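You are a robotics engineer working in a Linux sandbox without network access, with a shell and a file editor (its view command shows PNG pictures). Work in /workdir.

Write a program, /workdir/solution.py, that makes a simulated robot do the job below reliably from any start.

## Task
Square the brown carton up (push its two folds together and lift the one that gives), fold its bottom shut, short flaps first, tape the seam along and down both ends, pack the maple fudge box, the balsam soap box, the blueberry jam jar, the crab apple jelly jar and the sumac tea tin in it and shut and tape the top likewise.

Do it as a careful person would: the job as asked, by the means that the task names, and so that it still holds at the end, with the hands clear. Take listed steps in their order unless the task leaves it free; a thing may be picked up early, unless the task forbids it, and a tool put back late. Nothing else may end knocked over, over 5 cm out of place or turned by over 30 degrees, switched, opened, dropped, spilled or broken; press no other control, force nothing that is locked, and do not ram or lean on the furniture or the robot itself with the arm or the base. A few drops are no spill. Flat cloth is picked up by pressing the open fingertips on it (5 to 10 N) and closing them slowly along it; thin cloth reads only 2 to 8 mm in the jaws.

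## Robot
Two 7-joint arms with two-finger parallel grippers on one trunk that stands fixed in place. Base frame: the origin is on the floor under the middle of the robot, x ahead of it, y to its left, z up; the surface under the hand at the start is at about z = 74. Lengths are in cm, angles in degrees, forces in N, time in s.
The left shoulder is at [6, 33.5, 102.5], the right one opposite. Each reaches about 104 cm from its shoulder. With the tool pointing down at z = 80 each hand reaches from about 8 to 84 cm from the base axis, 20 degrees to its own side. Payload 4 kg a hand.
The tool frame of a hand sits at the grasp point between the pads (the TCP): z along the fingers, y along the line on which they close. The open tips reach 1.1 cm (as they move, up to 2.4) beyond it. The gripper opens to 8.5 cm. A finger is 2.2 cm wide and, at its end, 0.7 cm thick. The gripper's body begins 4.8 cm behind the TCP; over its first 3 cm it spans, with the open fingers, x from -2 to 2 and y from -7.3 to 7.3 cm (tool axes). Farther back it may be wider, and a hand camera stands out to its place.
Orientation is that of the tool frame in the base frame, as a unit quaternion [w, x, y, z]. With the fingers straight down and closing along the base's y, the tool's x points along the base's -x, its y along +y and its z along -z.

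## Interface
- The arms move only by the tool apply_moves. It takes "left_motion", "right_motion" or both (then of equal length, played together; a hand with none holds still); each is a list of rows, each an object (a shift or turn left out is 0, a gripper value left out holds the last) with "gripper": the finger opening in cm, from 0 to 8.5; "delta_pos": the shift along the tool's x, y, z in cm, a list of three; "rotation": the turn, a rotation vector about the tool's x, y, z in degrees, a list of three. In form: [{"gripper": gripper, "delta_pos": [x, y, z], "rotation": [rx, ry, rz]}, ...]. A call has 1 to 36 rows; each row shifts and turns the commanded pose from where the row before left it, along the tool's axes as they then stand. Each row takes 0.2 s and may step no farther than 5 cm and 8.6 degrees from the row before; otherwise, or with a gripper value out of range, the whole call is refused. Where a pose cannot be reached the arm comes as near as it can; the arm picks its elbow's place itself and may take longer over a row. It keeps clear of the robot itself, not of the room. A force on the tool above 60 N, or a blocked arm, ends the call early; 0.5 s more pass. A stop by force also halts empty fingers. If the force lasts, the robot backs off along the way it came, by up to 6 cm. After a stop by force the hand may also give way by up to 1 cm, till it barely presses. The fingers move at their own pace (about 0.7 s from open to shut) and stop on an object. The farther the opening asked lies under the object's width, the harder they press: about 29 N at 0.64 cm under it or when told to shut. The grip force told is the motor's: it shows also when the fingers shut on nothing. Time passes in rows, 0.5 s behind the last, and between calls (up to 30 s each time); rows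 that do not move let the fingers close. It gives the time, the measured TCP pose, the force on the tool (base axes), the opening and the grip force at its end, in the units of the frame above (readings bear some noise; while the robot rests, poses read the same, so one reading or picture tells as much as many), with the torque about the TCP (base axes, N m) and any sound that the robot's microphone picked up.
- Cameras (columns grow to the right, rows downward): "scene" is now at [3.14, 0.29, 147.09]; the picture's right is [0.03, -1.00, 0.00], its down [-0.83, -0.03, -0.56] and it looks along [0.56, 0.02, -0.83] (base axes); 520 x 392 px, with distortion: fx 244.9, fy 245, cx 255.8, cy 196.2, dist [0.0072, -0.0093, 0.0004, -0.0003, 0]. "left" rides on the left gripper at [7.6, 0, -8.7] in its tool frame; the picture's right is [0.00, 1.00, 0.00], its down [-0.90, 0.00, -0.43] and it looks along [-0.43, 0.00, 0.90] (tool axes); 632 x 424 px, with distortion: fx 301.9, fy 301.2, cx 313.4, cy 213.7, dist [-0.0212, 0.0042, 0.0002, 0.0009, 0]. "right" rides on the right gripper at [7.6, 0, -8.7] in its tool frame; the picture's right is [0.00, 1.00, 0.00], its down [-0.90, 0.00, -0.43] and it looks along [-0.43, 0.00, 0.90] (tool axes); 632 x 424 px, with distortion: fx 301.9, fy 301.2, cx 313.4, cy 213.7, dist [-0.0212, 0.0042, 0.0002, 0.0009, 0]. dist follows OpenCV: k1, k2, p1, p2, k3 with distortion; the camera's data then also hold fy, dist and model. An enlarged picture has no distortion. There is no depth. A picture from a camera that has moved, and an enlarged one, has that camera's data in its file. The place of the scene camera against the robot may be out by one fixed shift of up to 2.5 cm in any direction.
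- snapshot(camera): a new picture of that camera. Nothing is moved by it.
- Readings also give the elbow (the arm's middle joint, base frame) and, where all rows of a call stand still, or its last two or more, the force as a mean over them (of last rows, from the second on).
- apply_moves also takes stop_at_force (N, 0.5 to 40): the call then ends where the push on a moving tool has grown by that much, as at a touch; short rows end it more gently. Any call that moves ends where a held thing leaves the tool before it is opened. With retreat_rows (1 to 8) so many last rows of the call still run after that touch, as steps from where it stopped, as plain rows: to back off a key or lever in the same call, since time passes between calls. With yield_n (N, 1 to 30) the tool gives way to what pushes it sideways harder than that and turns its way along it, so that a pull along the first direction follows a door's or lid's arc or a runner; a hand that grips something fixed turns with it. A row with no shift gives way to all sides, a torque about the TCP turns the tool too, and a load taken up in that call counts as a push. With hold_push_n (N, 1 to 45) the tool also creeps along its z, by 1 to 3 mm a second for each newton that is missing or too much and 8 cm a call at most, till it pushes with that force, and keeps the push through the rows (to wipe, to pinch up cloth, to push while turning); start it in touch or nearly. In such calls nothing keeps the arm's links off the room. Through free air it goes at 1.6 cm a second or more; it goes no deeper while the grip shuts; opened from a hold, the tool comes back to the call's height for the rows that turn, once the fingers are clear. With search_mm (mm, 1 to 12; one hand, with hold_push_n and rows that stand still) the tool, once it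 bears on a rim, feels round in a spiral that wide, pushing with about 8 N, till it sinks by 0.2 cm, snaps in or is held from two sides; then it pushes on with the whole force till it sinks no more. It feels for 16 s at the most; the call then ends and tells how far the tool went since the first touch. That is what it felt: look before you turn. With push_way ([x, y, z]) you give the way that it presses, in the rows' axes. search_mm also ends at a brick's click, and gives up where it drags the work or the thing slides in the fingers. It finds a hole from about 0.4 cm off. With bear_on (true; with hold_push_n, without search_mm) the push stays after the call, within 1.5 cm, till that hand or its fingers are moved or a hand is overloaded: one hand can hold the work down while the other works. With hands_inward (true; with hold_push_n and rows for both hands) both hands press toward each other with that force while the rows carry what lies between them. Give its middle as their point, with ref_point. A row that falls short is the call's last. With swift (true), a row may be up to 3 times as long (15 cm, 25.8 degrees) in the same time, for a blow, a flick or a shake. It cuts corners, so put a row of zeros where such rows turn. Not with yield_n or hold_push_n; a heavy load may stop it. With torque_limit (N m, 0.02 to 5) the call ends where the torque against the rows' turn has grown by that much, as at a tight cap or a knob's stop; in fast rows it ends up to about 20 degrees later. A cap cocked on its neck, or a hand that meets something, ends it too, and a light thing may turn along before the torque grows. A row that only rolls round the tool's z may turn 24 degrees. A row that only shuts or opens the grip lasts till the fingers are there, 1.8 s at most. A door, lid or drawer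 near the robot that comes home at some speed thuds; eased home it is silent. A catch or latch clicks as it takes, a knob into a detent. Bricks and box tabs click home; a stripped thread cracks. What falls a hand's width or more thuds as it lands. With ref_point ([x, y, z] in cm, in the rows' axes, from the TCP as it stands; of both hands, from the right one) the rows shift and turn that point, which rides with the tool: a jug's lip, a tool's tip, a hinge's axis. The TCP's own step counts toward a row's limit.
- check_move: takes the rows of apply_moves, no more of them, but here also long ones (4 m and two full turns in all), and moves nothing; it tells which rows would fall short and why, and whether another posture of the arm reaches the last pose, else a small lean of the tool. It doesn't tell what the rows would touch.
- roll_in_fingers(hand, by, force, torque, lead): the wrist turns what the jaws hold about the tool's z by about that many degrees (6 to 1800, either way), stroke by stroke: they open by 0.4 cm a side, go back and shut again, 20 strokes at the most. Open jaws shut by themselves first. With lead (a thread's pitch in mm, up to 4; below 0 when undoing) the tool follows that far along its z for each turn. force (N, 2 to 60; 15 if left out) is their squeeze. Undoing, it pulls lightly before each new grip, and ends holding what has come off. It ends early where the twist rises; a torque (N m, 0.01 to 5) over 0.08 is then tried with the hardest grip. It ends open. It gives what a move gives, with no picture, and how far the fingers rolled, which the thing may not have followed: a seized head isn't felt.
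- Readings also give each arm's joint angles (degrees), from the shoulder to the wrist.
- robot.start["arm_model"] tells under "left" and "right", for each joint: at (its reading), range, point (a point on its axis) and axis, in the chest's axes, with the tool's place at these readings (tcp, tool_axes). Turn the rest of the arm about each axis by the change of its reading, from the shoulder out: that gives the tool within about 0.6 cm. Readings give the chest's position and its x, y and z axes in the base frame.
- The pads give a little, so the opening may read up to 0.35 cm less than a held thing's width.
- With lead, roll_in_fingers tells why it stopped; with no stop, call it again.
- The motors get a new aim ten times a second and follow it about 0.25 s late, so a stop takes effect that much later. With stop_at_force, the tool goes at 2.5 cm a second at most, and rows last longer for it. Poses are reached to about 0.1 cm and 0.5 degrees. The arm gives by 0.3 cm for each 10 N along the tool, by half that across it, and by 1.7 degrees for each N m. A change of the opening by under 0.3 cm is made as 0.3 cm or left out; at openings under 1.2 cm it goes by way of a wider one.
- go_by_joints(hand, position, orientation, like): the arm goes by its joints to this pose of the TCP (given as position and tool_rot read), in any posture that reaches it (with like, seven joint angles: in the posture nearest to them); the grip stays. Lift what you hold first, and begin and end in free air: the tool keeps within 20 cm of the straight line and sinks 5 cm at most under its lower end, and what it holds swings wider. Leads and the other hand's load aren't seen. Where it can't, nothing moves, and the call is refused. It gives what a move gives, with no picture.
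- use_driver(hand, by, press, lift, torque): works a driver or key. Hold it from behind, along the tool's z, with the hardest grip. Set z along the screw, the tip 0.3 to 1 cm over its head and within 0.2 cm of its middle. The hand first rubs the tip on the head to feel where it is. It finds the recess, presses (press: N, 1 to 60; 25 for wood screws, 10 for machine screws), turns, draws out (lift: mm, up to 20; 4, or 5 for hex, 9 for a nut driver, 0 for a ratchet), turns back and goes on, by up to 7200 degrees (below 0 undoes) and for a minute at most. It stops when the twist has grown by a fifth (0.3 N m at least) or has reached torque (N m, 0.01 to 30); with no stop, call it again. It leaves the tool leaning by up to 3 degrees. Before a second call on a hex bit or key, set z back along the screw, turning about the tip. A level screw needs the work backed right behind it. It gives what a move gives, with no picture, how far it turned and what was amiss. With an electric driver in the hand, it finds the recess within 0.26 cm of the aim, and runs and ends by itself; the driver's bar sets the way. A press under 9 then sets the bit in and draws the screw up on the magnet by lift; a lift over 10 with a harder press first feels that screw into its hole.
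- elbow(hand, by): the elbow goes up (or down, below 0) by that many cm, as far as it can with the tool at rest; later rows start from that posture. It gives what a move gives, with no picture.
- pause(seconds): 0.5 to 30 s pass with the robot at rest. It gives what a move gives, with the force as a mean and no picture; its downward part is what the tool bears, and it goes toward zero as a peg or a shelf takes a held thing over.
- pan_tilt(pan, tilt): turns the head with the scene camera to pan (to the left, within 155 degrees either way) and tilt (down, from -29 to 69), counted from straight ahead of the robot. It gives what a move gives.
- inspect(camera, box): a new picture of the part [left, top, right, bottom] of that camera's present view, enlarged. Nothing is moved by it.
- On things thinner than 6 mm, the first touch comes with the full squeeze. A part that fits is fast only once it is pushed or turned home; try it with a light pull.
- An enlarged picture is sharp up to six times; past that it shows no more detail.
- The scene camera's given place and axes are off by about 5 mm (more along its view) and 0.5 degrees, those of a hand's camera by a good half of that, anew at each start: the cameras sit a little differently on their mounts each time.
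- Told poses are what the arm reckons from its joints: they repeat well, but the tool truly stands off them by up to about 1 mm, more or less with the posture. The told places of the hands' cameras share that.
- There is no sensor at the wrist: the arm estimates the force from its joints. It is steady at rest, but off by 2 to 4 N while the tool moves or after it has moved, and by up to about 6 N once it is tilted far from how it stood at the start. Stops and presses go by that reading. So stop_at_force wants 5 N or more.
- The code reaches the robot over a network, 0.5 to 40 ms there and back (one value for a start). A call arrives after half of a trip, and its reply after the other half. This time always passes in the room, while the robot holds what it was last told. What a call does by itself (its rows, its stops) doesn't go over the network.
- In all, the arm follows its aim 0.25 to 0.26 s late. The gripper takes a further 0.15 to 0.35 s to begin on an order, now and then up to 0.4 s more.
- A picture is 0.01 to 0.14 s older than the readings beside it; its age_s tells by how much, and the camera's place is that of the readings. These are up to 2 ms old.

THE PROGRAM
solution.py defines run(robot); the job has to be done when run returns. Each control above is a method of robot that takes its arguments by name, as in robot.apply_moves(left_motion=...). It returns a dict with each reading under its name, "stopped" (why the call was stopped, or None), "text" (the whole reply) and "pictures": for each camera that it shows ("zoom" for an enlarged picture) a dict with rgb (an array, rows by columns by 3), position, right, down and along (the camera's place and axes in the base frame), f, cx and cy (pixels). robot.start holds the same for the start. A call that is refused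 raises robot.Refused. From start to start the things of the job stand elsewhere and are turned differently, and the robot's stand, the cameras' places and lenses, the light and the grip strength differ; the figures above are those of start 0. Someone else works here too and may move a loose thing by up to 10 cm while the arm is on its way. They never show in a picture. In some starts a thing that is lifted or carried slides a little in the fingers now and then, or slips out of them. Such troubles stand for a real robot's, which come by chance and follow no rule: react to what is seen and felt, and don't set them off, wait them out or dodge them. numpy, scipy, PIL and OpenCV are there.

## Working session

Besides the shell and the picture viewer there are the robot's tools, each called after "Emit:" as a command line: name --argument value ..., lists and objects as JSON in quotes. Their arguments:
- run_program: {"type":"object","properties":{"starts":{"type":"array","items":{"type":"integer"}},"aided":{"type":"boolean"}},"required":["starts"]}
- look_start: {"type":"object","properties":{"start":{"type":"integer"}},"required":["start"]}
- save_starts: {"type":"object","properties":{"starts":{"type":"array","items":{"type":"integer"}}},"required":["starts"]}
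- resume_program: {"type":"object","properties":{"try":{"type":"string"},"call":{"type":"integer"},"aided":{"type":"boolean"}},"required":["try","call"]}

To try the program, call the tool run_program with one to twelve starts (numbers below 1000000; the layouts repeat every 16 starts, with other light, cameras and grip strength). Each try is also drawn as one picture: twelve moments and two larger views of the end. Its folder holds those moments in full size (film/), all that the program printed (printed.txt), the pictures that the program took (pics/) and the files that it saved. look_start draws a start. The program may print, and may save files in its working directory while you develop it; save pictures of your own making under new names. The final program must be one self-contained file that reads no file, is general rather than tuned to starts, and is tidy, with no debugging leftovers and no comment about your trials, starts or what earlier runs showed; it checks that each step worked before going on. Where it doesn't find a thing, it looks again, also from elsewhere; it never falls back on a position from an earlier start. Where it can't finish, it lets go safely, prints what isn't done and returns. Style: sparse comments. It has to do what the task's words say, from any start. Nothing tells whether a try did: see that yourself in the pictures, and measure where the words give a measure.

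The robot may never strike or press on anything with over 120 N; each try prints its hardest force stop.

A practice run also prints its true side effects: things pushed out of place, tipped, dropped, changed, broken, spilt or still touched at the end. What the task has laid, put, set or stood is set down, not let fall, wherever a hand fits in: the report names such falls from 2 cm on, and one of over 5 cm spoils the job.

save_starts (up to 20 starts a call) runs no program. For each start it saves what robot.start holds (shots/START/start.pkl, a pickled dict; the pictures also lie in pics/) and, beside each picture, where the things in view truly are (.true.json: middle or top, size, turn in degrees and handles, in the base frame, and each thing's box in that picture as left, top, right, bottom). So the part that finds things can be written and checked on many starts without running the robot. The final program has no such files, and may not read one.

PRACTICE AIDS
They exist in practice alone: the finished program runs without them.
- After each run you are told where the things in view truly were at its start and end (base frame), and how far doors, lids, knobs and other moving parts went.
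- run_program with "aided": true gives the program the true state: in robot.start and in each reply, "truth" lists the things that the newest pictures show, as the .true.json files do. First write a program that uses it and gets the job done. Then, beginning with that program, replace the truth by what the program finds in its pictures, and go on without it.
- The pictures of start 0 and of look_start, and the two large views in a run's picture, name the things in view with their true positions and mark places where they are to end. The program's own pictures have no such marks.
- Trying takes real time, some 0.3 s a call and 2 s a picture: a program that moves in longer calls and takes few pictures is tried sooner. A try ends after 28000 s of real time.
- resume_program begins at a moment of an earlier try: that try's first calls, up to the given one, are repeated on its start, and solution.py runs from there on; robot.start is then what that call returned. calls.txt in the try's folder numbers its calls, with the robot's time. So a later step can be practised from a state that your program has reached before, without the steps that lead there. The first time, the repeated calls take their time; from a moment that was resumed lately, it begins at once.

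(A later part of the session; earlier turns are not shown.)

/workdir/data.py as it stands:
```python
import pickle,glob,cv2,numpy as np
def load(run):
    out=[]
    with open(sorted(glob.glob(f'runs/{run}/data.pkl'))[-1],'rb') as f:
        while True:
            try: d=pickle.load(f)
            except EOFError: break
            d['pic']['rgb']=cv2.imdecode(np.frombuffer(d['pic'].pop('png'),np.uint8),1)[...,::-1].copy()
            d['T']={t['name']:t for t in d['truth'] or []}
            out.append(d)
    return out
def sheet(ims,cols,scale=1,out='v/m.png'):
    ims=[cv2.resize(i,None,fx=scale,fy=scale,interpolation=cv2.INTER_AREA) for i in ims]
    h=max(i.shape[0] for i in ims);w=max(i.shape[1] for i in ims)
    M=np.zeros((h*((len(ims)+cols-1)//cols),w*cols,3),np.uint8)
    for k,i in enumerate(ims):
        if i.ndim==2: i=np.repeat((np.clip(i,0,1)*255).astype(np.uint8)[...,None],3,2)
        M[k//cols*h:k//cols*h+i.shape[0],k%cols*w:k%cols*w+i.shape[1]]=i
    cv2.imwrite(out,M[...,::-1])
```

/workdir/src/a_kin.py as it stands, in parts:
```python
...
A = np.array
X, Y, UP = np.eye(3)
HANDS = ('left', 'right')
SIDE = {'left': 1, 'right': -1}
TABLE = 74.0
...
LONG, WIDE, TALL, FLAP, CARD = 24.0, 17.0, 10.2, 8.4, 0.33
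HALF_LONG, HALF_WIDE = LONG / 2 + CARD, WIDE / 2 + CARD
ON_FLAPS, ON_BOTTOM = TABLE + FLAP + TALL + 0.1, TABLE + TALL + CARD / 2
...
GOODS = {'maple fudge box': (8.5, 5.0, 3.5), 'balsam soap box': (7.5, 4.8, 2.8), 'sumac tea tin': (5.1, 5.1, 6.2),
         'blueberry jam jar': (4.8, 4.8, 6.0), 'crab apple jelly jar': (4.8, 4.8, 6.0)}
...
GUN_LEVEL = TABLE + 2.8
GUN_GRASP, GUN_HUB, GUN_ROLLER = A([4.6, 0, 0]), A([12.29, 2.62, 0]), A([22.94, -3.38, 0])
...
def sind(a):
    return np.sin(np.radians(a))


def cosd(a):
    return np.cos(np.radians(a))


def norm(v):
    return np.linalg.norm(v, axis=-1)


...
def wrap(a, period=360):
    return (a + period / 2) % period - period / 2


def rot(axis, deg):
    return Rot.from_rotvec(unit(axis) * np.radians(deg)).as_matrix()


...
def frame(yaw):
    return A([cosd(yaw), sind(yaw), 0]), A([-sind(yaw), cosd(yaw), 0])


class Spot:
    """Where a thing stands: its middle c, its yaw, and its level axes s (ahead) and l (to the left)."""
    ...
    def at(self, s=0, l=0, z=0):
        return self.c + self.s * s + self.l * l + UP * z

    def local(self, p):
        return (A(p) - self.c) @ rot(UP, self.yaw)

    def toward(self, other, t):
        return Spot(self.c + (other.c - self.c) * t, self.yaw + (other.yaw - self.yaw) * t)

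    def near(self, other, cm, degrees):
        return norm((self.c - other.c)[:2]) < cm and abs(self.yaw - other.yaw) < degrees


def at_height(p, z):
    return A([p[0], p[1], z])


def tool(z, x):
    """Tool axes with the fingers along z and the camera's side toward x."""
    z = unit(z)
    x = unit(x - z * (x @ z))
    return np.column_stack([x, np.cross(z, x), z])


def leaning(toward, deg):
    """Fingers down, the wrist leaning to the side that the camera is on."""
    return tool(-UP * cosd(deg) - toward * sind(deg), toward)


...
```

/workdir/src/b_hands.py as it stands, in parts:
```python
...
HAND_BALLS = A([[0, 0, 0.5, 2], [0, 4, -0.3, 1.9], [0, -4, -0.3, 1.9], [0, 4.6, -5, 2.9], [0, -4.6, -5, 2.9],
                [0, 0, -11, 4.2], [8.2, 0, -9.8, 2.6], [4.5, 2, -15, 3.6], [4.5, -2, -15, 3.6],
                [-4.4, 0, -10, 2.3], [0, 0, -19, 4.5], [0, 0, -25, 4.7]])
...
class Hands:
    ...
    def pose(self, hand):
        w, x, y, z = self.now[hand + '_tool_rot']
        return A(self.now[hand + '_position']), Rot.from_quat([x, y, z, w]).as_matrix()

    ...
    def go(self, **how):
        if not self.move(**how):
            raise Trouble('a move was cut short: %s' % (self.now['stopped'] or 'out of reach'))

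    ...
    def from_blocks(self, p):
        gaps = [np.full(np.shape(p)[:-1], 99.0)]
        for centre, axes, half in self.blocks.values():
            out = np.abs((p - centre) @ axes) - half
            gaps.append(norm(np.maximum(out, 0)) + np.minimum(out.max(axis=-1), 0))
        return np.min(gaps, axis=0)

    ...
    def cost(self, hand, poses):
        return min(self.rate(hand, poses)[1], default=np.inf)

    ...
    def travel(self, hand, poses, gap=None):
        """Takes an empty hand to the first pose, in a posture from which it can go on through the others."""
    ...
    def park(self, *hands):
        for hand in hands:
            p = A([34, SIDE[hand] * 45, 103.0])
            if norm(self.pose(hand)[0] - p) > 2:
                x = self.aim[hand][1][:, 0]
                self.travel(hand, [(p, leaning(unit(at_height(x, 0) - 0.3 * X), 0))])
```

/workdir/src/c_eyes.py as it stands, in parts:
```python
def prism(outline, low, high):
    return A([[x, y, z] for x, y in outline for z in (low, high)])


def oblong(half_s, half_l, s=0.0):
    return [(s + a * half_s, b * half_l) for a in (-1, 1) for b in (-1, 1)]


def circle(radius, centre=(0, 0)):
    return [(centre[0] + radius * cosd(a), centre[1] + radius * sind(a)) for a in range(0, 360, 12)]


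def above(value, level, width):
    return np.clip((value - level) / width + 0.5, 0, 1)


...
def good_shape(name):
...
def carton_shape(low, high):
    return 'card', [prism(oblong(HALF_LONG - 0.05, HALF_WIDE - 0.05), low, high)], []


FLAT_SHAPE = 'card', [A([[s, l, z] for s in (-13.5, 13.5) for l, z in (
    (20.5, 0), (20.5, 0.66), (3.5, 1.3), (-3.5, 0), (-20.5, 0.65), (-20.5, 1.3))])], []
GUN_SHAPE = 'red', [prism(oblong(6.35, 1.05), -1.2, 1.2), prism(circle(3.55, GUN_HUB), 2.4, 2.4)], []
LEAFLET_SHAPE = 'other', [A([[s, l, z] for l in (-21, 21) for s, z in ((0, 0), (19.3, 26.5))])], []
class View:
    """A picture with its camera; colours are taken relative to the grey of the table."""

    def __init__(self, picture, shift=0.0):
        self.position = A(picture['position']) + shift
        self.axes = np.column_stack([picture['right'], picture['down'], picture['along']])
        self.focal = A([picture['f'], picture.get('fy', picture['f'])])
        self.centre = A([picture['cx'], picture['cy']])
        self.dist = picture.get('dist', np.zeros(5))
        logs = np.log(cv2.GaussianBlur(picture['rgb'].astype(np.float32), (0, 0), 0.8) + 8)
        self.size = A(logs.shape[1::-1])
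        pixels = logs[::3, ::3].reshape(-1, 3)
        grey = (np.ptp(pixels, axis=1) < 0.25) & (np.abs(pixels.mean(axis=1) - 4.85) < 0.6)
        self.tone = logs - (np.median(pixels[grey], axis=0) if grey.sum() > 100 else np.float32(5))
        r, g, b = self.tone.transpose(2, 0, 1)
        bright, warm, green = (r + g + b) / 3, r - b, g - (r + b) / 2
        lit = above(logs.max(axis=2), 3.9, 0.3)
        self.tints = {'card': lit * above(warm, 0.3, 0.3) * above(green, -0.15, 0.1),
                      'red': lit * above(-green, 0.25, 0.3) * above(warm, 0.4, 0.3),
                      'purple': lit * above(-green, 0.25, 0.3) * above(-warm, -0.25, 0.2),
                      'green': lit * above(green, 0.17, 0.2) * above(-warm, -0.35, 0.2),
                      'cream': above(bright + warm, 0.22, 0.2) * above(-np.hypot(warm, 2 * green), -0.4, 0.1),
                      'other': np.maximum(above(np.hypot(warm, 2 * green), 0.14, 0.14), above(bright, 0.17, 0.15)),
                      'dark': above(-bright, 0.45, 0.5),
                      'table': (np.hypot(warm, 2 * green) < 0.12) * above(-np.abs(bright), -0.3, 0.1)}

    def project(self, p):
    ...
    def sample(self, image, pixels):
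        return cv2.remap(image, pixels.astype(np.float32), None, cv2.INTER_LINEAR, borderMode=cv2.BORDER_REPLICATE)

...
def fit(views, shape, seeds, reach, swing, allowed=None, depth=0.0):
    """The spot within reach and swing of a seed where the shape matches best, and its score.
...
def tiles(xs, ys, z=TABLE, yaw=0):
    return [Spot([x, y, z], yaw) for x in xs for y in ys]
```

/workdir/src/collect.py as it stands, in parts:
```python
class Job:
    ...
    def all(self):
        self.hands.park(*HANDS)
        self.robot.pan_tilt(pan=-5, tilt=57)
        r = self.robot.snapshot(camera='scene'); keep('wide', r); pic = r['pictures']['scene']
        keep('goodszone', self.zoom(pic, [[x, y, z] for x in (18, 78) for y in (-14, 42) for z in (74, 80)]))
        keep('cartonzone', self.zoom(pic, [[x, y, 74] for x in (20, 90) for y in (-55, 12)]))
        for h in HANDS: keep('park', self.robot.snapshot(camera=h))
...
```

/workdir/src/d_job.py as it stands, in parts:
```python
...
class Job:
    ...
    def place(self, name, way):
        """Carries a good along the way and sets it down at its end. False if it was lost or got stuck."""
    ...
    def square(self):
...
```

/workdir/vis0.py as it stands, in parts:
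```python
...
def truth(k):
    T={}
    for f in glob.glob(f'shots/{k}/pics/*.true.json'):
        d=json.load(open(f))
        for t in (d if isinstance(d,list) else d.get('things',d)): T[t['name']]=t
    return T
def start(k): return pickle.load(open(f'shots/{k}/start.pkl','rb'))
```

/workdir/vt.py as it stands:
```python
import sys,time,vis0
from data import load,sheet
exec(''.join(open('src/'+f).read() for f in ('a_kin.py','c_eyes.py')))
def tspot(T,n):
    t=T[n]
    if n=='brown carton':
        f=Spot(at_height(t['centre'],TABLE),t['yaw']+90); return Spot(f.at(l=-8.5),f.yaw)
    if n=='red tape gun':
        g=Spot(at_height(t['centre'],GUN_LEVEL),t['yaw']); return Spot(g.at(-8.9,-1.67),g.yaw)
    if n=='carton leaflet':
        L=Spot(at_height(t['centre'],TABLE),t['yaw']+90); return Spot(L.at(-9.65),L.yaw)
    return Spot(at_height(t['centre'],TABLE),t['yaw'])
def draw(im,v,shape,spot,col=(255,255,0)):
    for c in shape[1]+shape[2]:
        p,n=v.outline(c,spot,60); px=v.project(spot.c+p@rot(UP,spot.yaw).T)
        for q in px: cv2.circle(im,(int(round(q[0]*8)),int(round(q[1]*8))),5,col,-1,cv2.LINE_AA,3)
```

View /workdir/v/m.png

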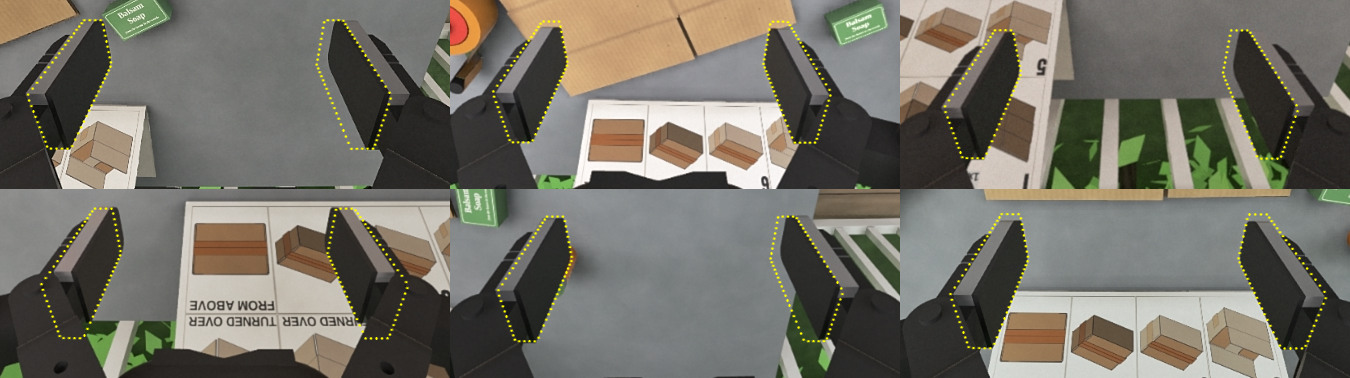

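```bash
cd /workdir && export OMP_NUM_THREADS=1 && sed -i "/'dark': above/d" src/c_eyes.py
cat > t.py <<'E'
exec(open('vt.py').read())
ims=[]
for k in range(16,28):
    D=load('044_start%d'%k); T={}
    for d in D: T.update(d['T'])
    V={d['kind']+d['cam']:View(d['pic']) for d in D}; w=V['widescene']; t0=time.time()
    f,sc=fit([w],FLAT_SHAPE,tiles(range(30,71,12),range(-40,9,12)),6,30)
    f,sc2=fit([V['cartonzonezoom']],FLAT_SHAPE,[f],1.5,2,depth=1.5)
    t=tspot(T,'brown carton'); e=f.c-t.c
    out='%d flat %s %.1f/%.2f,%.2f %.1fs'%(k,e.round(1),f.yaw-t.yaw,sc,sc2,time.time()-t0)
    g=View(D[1]['pic'],-e); im=D[1]['pic']['rgb'].copy(); t0=time.time()
    for n in GOODS:
        box=GOODS[n][0]>GOODS[n][1]
        s,sc=fit([g],good_shape(n),tiles(range(22,78,10),range(-12,42,10)),5,90*box); t=tspot(T,n)
        out+=' | %.1f,%.1f,%.0f/%.2f'%(*(s.c-t.c)[:2],wrap(s.yaw-t.yaw,180)*box,sc); draw(im,g,good_shape(n),s)
    out+=' %.1fs'%(time.time()-t0); t0=time.time()
    w=View(D[0]['pic'],-e); im=D[0]['pic']['rgb'].copy()
    s,sc=fit([w],LEAFLET_SHAPE,tiles(range(58,95,12),range(-40,21,12)),6,25); draw(im,w,LEAFLET_SHAPE,s)
    if 'carton leaflet' in T: t=tspot(T,'carton leaflet'); out+='\n    leaf %s %.1f,%.1f,%.0f/%.2f %.1fs'%(t.c[:2].round(),*(s.c-t.c)[:2],s.yaw-t.yaw,sc,time.time()-t0)
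    s,sc=fit([V['parkright']],GUN_SHAPE,tiles(range(24,65,10),range(-75,-34,10),GUN_LEVEL),5,40); t=tspot(T,'red tape gun')
    out+=' gun %.1f,%.1f,%.0f/%.2f'%(*(s.c-t.c)[:2],s.yaw-t.yaw,sc)
    s,sc=fit([w],GUN_SHAPE,tiles(range(24,65,10),range(-75,-34,10),GUN_LEVEL),5,40)
    out+=' scene %.1f,%.1f,%.0f/%.2f'%(*(s.c-t.c)[:2],s.yaw-t.yaw,sc); draw(im,w,GUN_SHAPE,s)
    print(out); ims.append(im)
sheet(ims,4,0.8)
E
rm -f v/m.png; python3 t.py
```

```text
16 flat [ 2.2 -1.   0.4] 0.6/0.87,0.83 0.4s | -0.5,0.2,0/0.86 | -0.1,0.2,-0/0.72 | -0.6,0.0,-0/0.85 | -0.4,0.1,0/0.93 | -0.6,-0.0,0/0.84 2.2s gun 0.7,0.2,0/0.70 scene 0.4,-0.0,-1/0.87
17 flat [-0.2  1.  -1. ] -0.3/0.51,0.68 0.3s | 0.4,0.1,0/0.85 | 0.5,0.4,-1/0.72 | 0.3,-0.0,-0/0.78 | 0.2,0.3,0/0.84 | 0.2,0.2,-0/0.81 2.0s gun 0.7,-0.6,0/0.80 scene 0.1,-0.2,-1/0.86
18 flat [ 1.3 -1.1 -1.3] -0.2/0.70,0.82 0.4s | 0.5,0.5,-1/0.86 | 0.4,0.2,-0/0.76 | 0.5,0.1,0/0.80 | 0.4,0.5,0/0.95 | 0.2,0.4,-0/0.90 2.0s gun 0.9,-0.3,1/0.88 scene 0.1,-0.3,-0/0.98
19 flat [-1.   0.8  0.4] 0.0/0.84,0.76 0.5s | -0.1,0.2,0/0.76 | 0.3,0.1,0/0.69 | -0.0,-0.1,-0/0.84 | -0.2,-0.1,0/0.86 | 0.0,0.1,-0/0.69 2.7s gun 0.3,0.1,0/0.88 scene 0.5,-0.2,-0/0.94
20 flat [2.  0.5 0.2] 1.2/0.66,0.68 0.5s | -0.4,0.0,0/0.71 | -0.2,0.1,-0/0.69 | -0.4,0.1,0/0.82 | -0.4,0.0,0/0.81 | -0.6,-0.1,-0/0.80 2.5s gun 0.3,0.3,-0/0.67 scene 0.6,-0.2,-1/0.82
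21 flat [-1.4 -1.3  1. ] 1.1/0.53,0.52 0.3s | -0.6,-0.1,0/0.71 | -0.1,0.1,-1/0.66 | -0.5,0.0,0/0.87 | -0.4,-0.0,-0/0.83 | -0.6,-0.4,-0/0.88 1.9s gun 0.9,-0.5,1/0.91 scene 1.0,-0.5,1/0.89
22 flat [ 2.3  0.1 -2.3] 1.0/0.56,0.76 0.3s | -0.3,0.1,1/0.74 | -0.1,0.2,1/0.72 | -0.3,0.3,-0/0.86 | -0.3,0.2,0/0.91 | -0.3,0.2,-0/0.86 2.0s gun 0.4,-0.4,0/0.81 scene 0.5,-0.6,0/0.93
23 flat [ 0.6 -1.7  0.5] 0.8/0.94,0.80 0.3s | -0.3,0.2,0/0.73 | -0.4,0.2,1/0.74 | -0.3,-0.0,-0/0.86 | -0.3,0.3,0/0.92 | -0.6,-0.1,-0/0.90 2.2s gun 0.4,-0.6,1/0.88 scene 0.8,-0.3,0/0.98
24 flat [-0.5  1.1 -1.1] 0.5/0.64,0.70 0.4s | -0.2,0.3,0/0.71 | 0.0,0.3,-1/0.69 | -0.1,0.2,-0/0.72 | -0.1,0.3,0/0.92 | -0.3,0.3,-0/0.90 2.3s gun 0.5,-0.9,1/0.80 scene 0.6,-0.5,0/0.92
25 flat [ 0.1  0.2 -1.7] 1.3/0.64,0.76 0.4s | -0.5,0.2,-1/0.73 | -0.3,0.2,1/0.68 | -0.4,0.2,-0/0.74 | -0.5,0.0,-0/0.82 | -0.6,0.1,-0/0.85 1.9s gun 0.5,-0.0,1/0.89 scene 0.7,-0.3,0/0.95
26 flat [ 1.6  1.3 -1.6] 0.3/0.54,0.63 0.3s | -0.1,0.4,0/0.76 | 0.2,0.3,-1/0.70 | -0.0,0.3,-0/0.74 | -0.2,0.3,-0/0.89 | 0.2,0.3,0/0.95 1.9s gun 0.4,0.1,-0/0.56 scene 0.4,-0.4,-1/0.74
27 flat [ 0.8  1.2 -0.5] 1.0/0.73,0.73 0.3s | -0.3,0.2,1/0.71 | -0.2,0.2,-0/0.71 | -0.2,0.3,0/0.82 | -0.3,0.3,0/0.94 | -0.4,0.0,-0/0.96 1.8s gun 0.4,-0.3,1/0.92 scene 0.5,-0.4,1/0.96
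```

View /workdir/v/m.png

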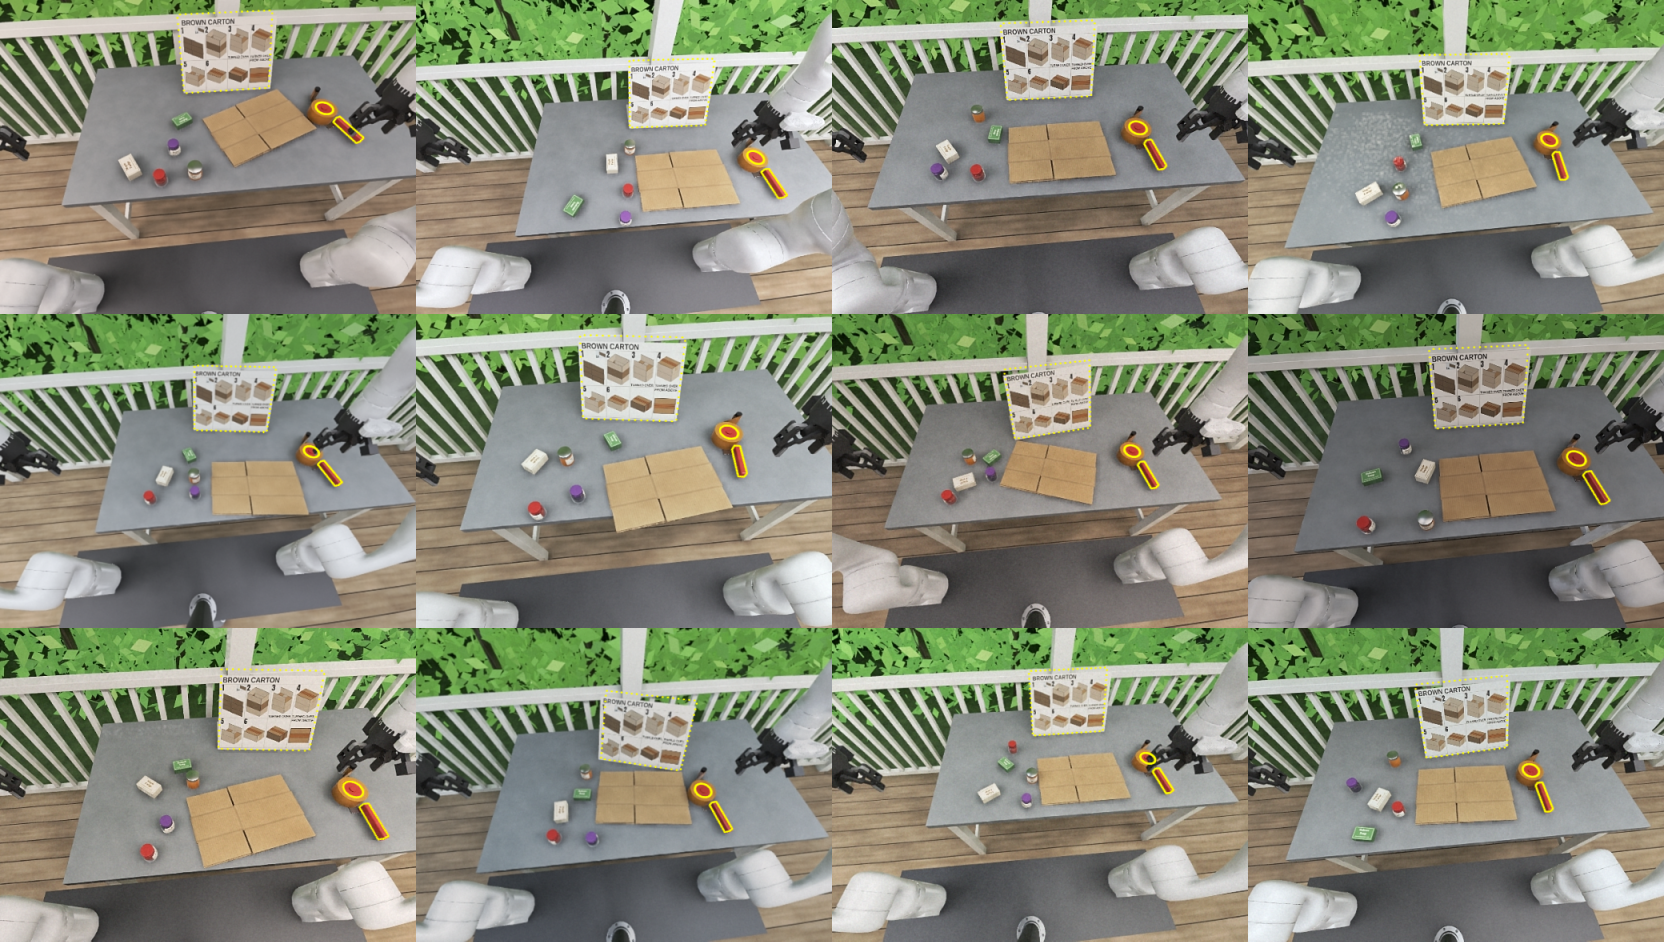

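```bash
cd /workdir && export OMP_NUM_THREADS=1 && cat > t.py <<'E'
exec(open('vt.py').read())
np.set_printoptions(suppress=True,linewidth=200)
# gun parts separately, flat depth bias
Eh=[];Ec=[];Ef=[]
pics=[]
for k in range(16,28):
    D=load('044_start%d'%k); T={}
    for d in D: T.update(d['T'])
    pics.append((D[4]['pic'],T))
for pic,T in pics:
    v=View(pic); t=tspot(T,'red tape gun')
    if v.project(t.at(12,2,2))[1]>250 or v.project(t.at(-6))[1]<5: continue
    h,s1=fit([v],('red',GUN_SHAPE[1][:1],[]),[t],1.2,2); c,s2=fit([v],('red',GUN_SHAPE[1][1:],[]),[t],1.2,0)
    print(t.local(h.c).round(2),round(h.yaw-t.yaw,1),round(s1,2),t.local(c.c).round(2),round(s2,2))
for k in range(16):
    s=vis0.start(k); T=vis0.truth(k); t=tspot(T,'brown carton')
    for cam in ('left','right'):
        v=View(s['pictures'][cam]); px=v.project(A([t.at(a,b) for a in (-13.5,13.5) for b in (-20.5,20.5)]))
        if ((px>0)&(px<[632,300])).all(1).sum()<3: continue
        f,sc=fit([v],FLAT_SHAPE,[t],1.5,2,depth=0.8); Ef.append([*t.local(f.c),f.yaw-t.yaw,sc])
print(np.round(Ef,2)); print(np.mean(Ef,0).round(2),np.std(Ef,0).round(2))
print([vis0.truth(k).get('brown carton left wall',{}).get('now') for k in range(16)])
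print(vis0.start(0)['arm_model']['left']['range'])
E
python3 t.py
```

```text
[ 0.26 -0.65  0.  ] 0.0 0.73 [ 0.63 -0.62  0.  ] 0.92
[ 0.01 -0.58  0.  ] 0.3 0.81 [ 0.34 -0.46  0.  ] 1.01
[ 0.08 -0.91  0.  ] 0.8 0.74 [ 0.44 -0.73  0.  ] 0.92
[ 0.37 -0.09  0.  ] 0.3 0.85 [0.45 0.09 0.  ] 0.97
[[ 0.18 -0.63 -0.64 -0.3   0.75]
 [ 0.34  0.54  0.2   0.6   0.53]
 [-0.38 -0.33 -0.32 -0.44  0.56]
 [-0.05  0.28 -0.14 -0.58  0.49]
 [-0.12  0.14  0.27  0.15  0.69]
 [-0.23  0.19 -0.17  0.13  0.59]
 [-0.1  -0.18 -0.32 -0.18  0.74]]
[-0.05  0.   -0.16 -0.09  0.62] [0.22 0.37 0.29 0.38 0.1 ]
[2.0, 2.0, 2.0, 2.0, 2.0, 2.0, 2.0, 2.0, 2.0, 2.0, 2.0, 2.0, 2.0, 2.0, 2.0, 2.0]
[[-175.0, 175.0], [-126.0, 126.0], [-175.0, 175.0], [2.0, 145.0], [-175.0, 175.0], [-117.0, 117.0], [-175.0, 175.0]]
```

```bash
cd /workdir && export OMP_NUM_THREADS=1 && python3 - <<'E'
s=open('src/c_eyes.py').read()
s=s.replace("def above(value, level, width):","def over(value, level, width):").replace("above(","over(")
s=s.replace('''    def __init__(self, picture, shift=0.0):
        self.position = A(picture['position']) + shift
        self.axes = np.column_stack([picture['right'], picture['down'], picture['along']])
''','''    def __init__(self, picture, shift=0.0, turn=0.0):
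        self.position = rot(UP, turn) @ picture['position'] + shift
        self.axes = rot(UP, turn) @ np.column_stack([picture['right'], picture['down'], picture['along']])
''')
s+='''

def border(views, inward, nearest, farthest, span):
    """The table's border that faces against the yaw inward, as a spot on it whose s points onto the table."""
    depths = np.arange(nearest - 3, farthest + 3, 0.5)
    found = []
    for turn in range(-6, 7):
        line = Spot([0, 0, TABLE], inward + turn)
        grid = line.c + depths[:, None, None] * line.s + np.arange(*span)[:, None] * line.l
        table = np.max([view.sample(view.tints['table'].astype(np.float32), pixels)
                        * np.all((pixels > 0) & (pixels < view.size), axis=-1)
                        for view in views for pixels in [view.project(grid)]], axis=0).mean(axis=1)
        rise = np.convolve(table, [1, 2, 2, 2, 0, -2, -2, -2, -1], 'valid')
        found.append((rise.max(), Spot(line.at(depths[rise.argmax() + 4]), line.yaw)))
    return max(found, key=lambda f: f[0])[1]


class Eyes:
    """Finds things by their shapes. What it cannot find, it gives as None."""

    def __init__(self, robot, hands):
        self.robot, self.hands = robot, hands
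        self.shift = {camera: np.zeros(3) for camera in HANDS + ('scene',)}
        self.turn = 0.0

    def from_hand(self, hand):
        return View(self.robot.snapshot(camera=hand)['pictures'][hand], self.hands.pose(hand)[1] @ self.shift[hand])

    def wide(self):
        self.picture = self.robot.snapshot(camera='scene')['pictures']['scene']
        return View(self.picture, self.shift['scene'], self.turn)

    def close_up(self, spot, half_s, half_l, top):
        view = View(self.picture, self.shift['scene'], self.turn)
        corners = at_height(spot.c, 0) + prism(oblong(half_s, half_l), TABLE, top) @ rot(UP, spot.yaw).T
        pixels = view.project(corners)
        low = np.clip(pixels.min(axis=0), 0, view.size - 60)
        high = np.clip(pixels.max(axis=0), low + 60, view.size)
        reply = self.robot.inspect(camera='scene', box=[int(v) for v in (*low, *high)])
        return View(reply['pictures']['zoom'], self.shift['scene'], self.turn)

    @staticmethod
    def sure(found, least=0.42):
        return found[0] if found[1] > least else None

    def flat_from_above(self, depth=0.0):
        spot, _ = fit([self.wide()], FLAT_SHAPE, tiles(range(30, 71, 12), range(-40, 9, 12)), 6, 35)
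        return self.sure(fit([self.close_up(spot, 18, 25, TABLE)], FLAT_SHAPE, [spot], 1.5, 2, depth=depth))

    def measure_hand_camera(self, hand, flat):
        """Rolling the hand by half a turn reverses what its camera is off by. Gives the carton's true place."""
        hands = self.hands
        side = flat.l * SIDE[hand]
        options = []
        for lean in (5, 20, 35):
            z = -UP * cosd(lean) - side * sind(lean)
            for way in (1, -1):
                for end in (1, -1):
                    R = tool(z, end * flat.s)
                    poses = [(flat.c - z * 27, R @ rot(UP, way * a)) for a in range(0, 181, 20)]
                    room = min((hands.from_blocks(p + HAND_BALLS[:, :3] @ R.T) - HAND_BALLS[:, 3]).min() for p, R in poses)
                    options.append((hands.cost(hand, poses) + lean / 20 + max(0, 3 - room), poses))
        poses = min(options, key=lambda option: option[0])[1]
        hands.travel(hand, poses, gap=8.5)
        self.shift[hand] = np.zeros(3)
        rows, seen = [], []
        for i in range(2):
            if i:
                hands.go(**{hand: poses[1:]}, turn=21)
            seen.append(self.sure(fit([self.from_hand(hand)], FLAT_SHAPE, [flat], 4, 4, depth=0.8), 0.35))
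            rows.append(np.column_stack([X, Y, -hands.pose(hand)[1]]))
        hands.park(hand)
        if None in seen:
            return None
        x, y, *shift = np.linalg.lstsq(np.vstack(rows), np.hstack([s.c - UP * TABLE for s in seen]), rcond=None)[0]
        self.shift[hand] = A(shift)
        return Spot([x, y, TABLE], (seen[0].yaw + seen[1].yaw) / 2)

    def measure_cameras(self):
        """All the cameras sit a little off their told places. The flat carton shows by how much."""
        self.shift['scene'], self.turn = np.zeros(3), 0.0
        before = self.flat_from_above(2.2)
        if not before:
            return None
        left, right = (self.measure_hand_camera(h, Spot(at_height(before.c, TABLE), before.yaw)) for h in HANDS)
        after = self.flat_from_above(2.2)
        if not (left and right and after and after.near(before, 0.5, 1) and left.near(right, 0.7, 2)):
            return None
        flat, seen = left.toward(right, 0.5), before.toward(after, 0.5)
        self.turn = flat.yaw - seen.yaw
        self.shift['scene'] = flat.c - rot(UP, self.turn) @ seen.c
        return flat

    def leaflet(self):
        return self.sure(fit([self.wide()], LEAFLET_SHAPE, tiles(range(58, 95, 12), range(-40, 21, 12)), 6, 25), 0.3)

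    def borders(self, things):
        views = [self.wide(), self.from_hand('left')]
        x, y = A([spot.c[:2] for spot in things]).T
        return border(views, 0, 10, x.min(), (-40, 35)), border(views, -90, -75, -y.max(), (20, 70))

    def goods(self, names):
        view = self.close_up(Spot([46, 15, TABLE], 0), 32, 32, TABLE + 6)
        found = {}
        for name in sorted(names, key=lambda name: 'tin' in name):
            found[name] = self.find_good(view, name, tiles(range(20, 78, 10), range(-12, 50, 10)), 5, found)
        return found

    def find_good(self, view, name, seeds, reach, others):
        def allowed(p):
            return np.all([p[:, 0] > 12] + [norm((p - spot.c)[:, :2]) > 4.5 for other, spot in others.items()
                                            if spot and other != name], axis=0)

        return self.sure(fit([view], good_shape(name), seeds, reach, 90 * ('box' in name), allowed), 0.48)

    def good(self, name, goods):
        prior = goods[name]
        seeds = [Spot(prior.at(s, l), prior.yaw) for s in (-8, 0, 8) for l in (-8, 0, 8)]
        found = self.find_good(self.from_hand('left'), name, seeds, 4, goods)
        return found and Spot(found.c, prior.yaw + wrap(found.yaw - prior.yaw, 180))

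    def flat(self, prior):
        views = [self.from_hand(hand) for hand in HANDS]
        return self.sure(fit(views, FLAT_SHAPE, [prior], 3, 5), 0.7)

    def gun_from_above(self):
        seeds = tiles(range(24, 65, 10), range(-80, -34, 10), GUN_LEVEL)
        return self.sure(fit([self.wide(), self.from_hand('right')], GUN_SHAPE, seeds, 5, 50), 0.6)

    def gun(self, prior):
        return self.sure(fit([self.from_hand('right')], GUN_SHAPE, [prior], 4, 12), 0.55)

    def carton(self, prior, top, reach=12, swing=25):
        shape = carton_shape(TABLE - prior.c[2], top - prior.c[2])
        view = self.close_up(prior, HALF_LONG + reach + 1, HALF_WIDE + reach + 1, top)
        spot, _ = fit([view], shape, [prior], reach, swing)
        return self.sure(fit([view], shape, [spot], 1, 2))

    def gun_in_hand(self):
        """Where the tape's hub is against where it should be, in the gun's axes."""
        view, (p, R) = self.from_hand('right'), self.hands.pose('right')
        axes = R @ leaning(X, 0).T
        view.position, view.axes = (view.position - p) @ axes + GUN_GRASP - GUN_HUB, axes.T @ view.axes
        found = self.sure(fit([view], ('red', [prism(circle(3.55), 0, 0)], []), [Spot(2.4 * UP, 0)], 2.5, 0, depth=1), 0.15)
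        return found and found.c - 2.4 * UP
'''
open('src/c_eyes.py','w').write(s)
E
cat > t.py <<'E'
exec(open('vt.py').read())
np.set_printoptions(suppress=True,linewidth=200)
for k in range(16,28):
    D=load('044_start%d'%k); T={}
    for d in D: T.update(d['T'])
    f,sc=fit([View(D[0]['pic'])],FLAT_SHAPE,tiles(range(30,71,12),range(-40,9,12)),6,30)
    f,sc2=fit([View(D[2]['pic'])],FLAT_SHAPE,[f],1.5,2,depth=2.2); t=tspot(T,'brown carton')
    turn=t.yaw-f.yaw; sh=t.c-rot(UP,turn)@f.c
    views=[View(D[0]['pic'],sh,turn),View(D[3]['pic'])]
    x,y=A([tspot(T,n).c[:2] for n in GOODS]+[t.c[:2]]).T
    a,b=border(views,0,10,x.min(),(-40,35)),border(views,-90,-75,-y.max(),(20,70))
    L,sc=fit(views[:1],LEAFLET_SHAPE,tiles(range(58,95,12),range(-40,21,12)),6,25)
    S=vis0.truth(k-16); tl=tspot(S,'carton leaflet') if 'carton leaflet' in S else L
    g=View(D[1]['pic'],sh,turn); e=A([(fit([g],good_shape(n),[tspot(T,n)],2,3*('box' in n))[0].c-tspot(T,n).c)[:2] for n in GOODS])
    print(k,a.c[:2].round(1),a.yaw,b.c[:2].round(1),b.yaw,'leaf',L.c[:2].round(1),round(L.yaw),round(sc,2),tl.local(L.c)[:2].round(1),round(L.yaw-tl.yaw),e.mean(0).round(2))
D=load('043*'); T=D[8]['T']; t=tspot(T,'brown carton')
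f,sc=fit([View(D[8]['pic'])],FLAT_SHAPE,[t],4,3,depth=2.2); turn=t.yaw-f.yaw; sh=t.c-rot(UP,turn)@f.c; print(f.c-t.c,turn,sc)
ims=[]
for i,z,top in ((9,ON_FLAPS,ON_FLAPS+FLAP),(11,ON_FLAPS,ON_FLAPS+FLAP),(16,ON_FLAPS,ON_FLAPS+.2),(18,ON_BOTTOM,ON_BOTTOM+FLAP),(24,ON_BOTTOM,ON_BOTTOM+FLAP),(40,ON_BOTTOM,ON_BOTTOM+FLAP),(42,ON_BOTTOM,ON_BOTTOM+FLAP)):
    c=D[i+1]['T']['brown carton']; yaw=wrap(c['yaw']-45,180)+45
    t=min((Spot(at_height(c['centre'],z)+side*8.67*frame(yaw)[1],yaw) for side in (1,-1)),key=lambda s:norm(s.c[:2]-[45,-11]))
    v=View(D[i]['pic'],sh,turn); shape=carton_shape(TABLE-z,top-z)
    f,sc=fit([v],shape,[Spot(t.at(5,-4),t.yaw+12)],12,25); f,sc=fit([v],shape,[f],1,2)
    print(D[i]['kind'],t.local(f.c).round(2),round(f.yaw-t.yaw,1),round(sc,2)); im=D[i]['pic']['rgb'].copy(); draw(im,v,shape,f,(0,0,255)); ims.append(im[70:330,60:300])
sheet(ims,4,1.5)
E
rm -f v/m.png; python3 t.py
```

```text
16 [32.5  0. ] 0.0 [-0.  47.5] -90.0 leaf [ 85.9 -18.3] 0 0.55 [0. 0.] 0 [-0.05  0.27]
17 [18.  0.] 0.0 [-1.3 36. ] -88.0 leaf [ 69.1 -33.3] -3 0.56 [ 0.8 -0.3] -3 [0.15 0.18]
18 [32.5  0. ] 0.0 [ 1. 59.] -91.0 leaf [ 84.1 -13.1] -1 0.56 [0. 0.] 0 [0.29 0.41]
19 [18.  0.] 0.0 [-0. 58.] -90.0 leaf [ 71.3 -13.3] -4 0.52 [ 0.9 -0.1] 0 [0.03 0.05]
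20 [23.  -0.4] -1.0 [ 0.7 42.5] -91.0 leaf [ 74.7 -23.4] -9 0.58 [ 1.1 -0.9] -1 [ 0.36 -0.11]
21 [33.  0.] 0.0 [-0. 52.] -90.0 leaf [ 78.  -10.3] -8 0.55 [0. 0.] 0 [ 0.23 -0.24]
22 [27.5 -0.5] -1.0 [ 2.1 59. ] -92.0 leaf [ 72.8 -16.5] 5 0.56 [0. 0.] 0 [0.38 0.26]
23 [23.  0.] 0.0 [-0. 52.] -90.0 leaf [ 73.9 -18.2] -1 0.52 [ 0.7 -0.2] -1 [0.14 0.09]
24 [18.  0.] 0.0 [-0.  42.5] -90.0 leaf [ 68.2 -35.1] -7 0.53 [ 0.6 -0.4] -1 [0.15 0.18]
25 [18.  -0.3] -1.0 [-0.  52.5] -90.0 leaf [ 63.2 -16.5] -18 0.52 [ 1.2 -0.8] -2 [0.25 0.22]
26 [32.5  0. ] 0.0 [-0.7 42. ] -89.0 leaf [ 84.7 -27.9] 0 0.53 [0. 0.] 0 [0.2  0.31]
27 [22.5 -0.4] -1.0 [ 1. 58.] -91.0 leaf [ 68.6 -15.6] 4 0.54 [ 0.6 -0.5] -1 [0.32 0.18]
[ 0.27521328  0.60849821 -2.57574704] -0.38023052902148435 0.67162585
carton locked [-0.33 -0.16  0.  ] -0.8 0.48
carton locked held [-1.18 -0.22  0.  ] 2.1 0.5
carton shut [-0.5  -0.27  0.  ] -0.5 0.66
carton open [ 0.68 -0.09  0.  ] 0.1 0.71
carton open [ 0.67 -0.12  0.  ] 0.4 0.71
carton open [ 0.66 -0.09  0.  ] 0.1 0.71
carton open held [ 0.68 -0.06  0.  ] 0.1 0.65
```

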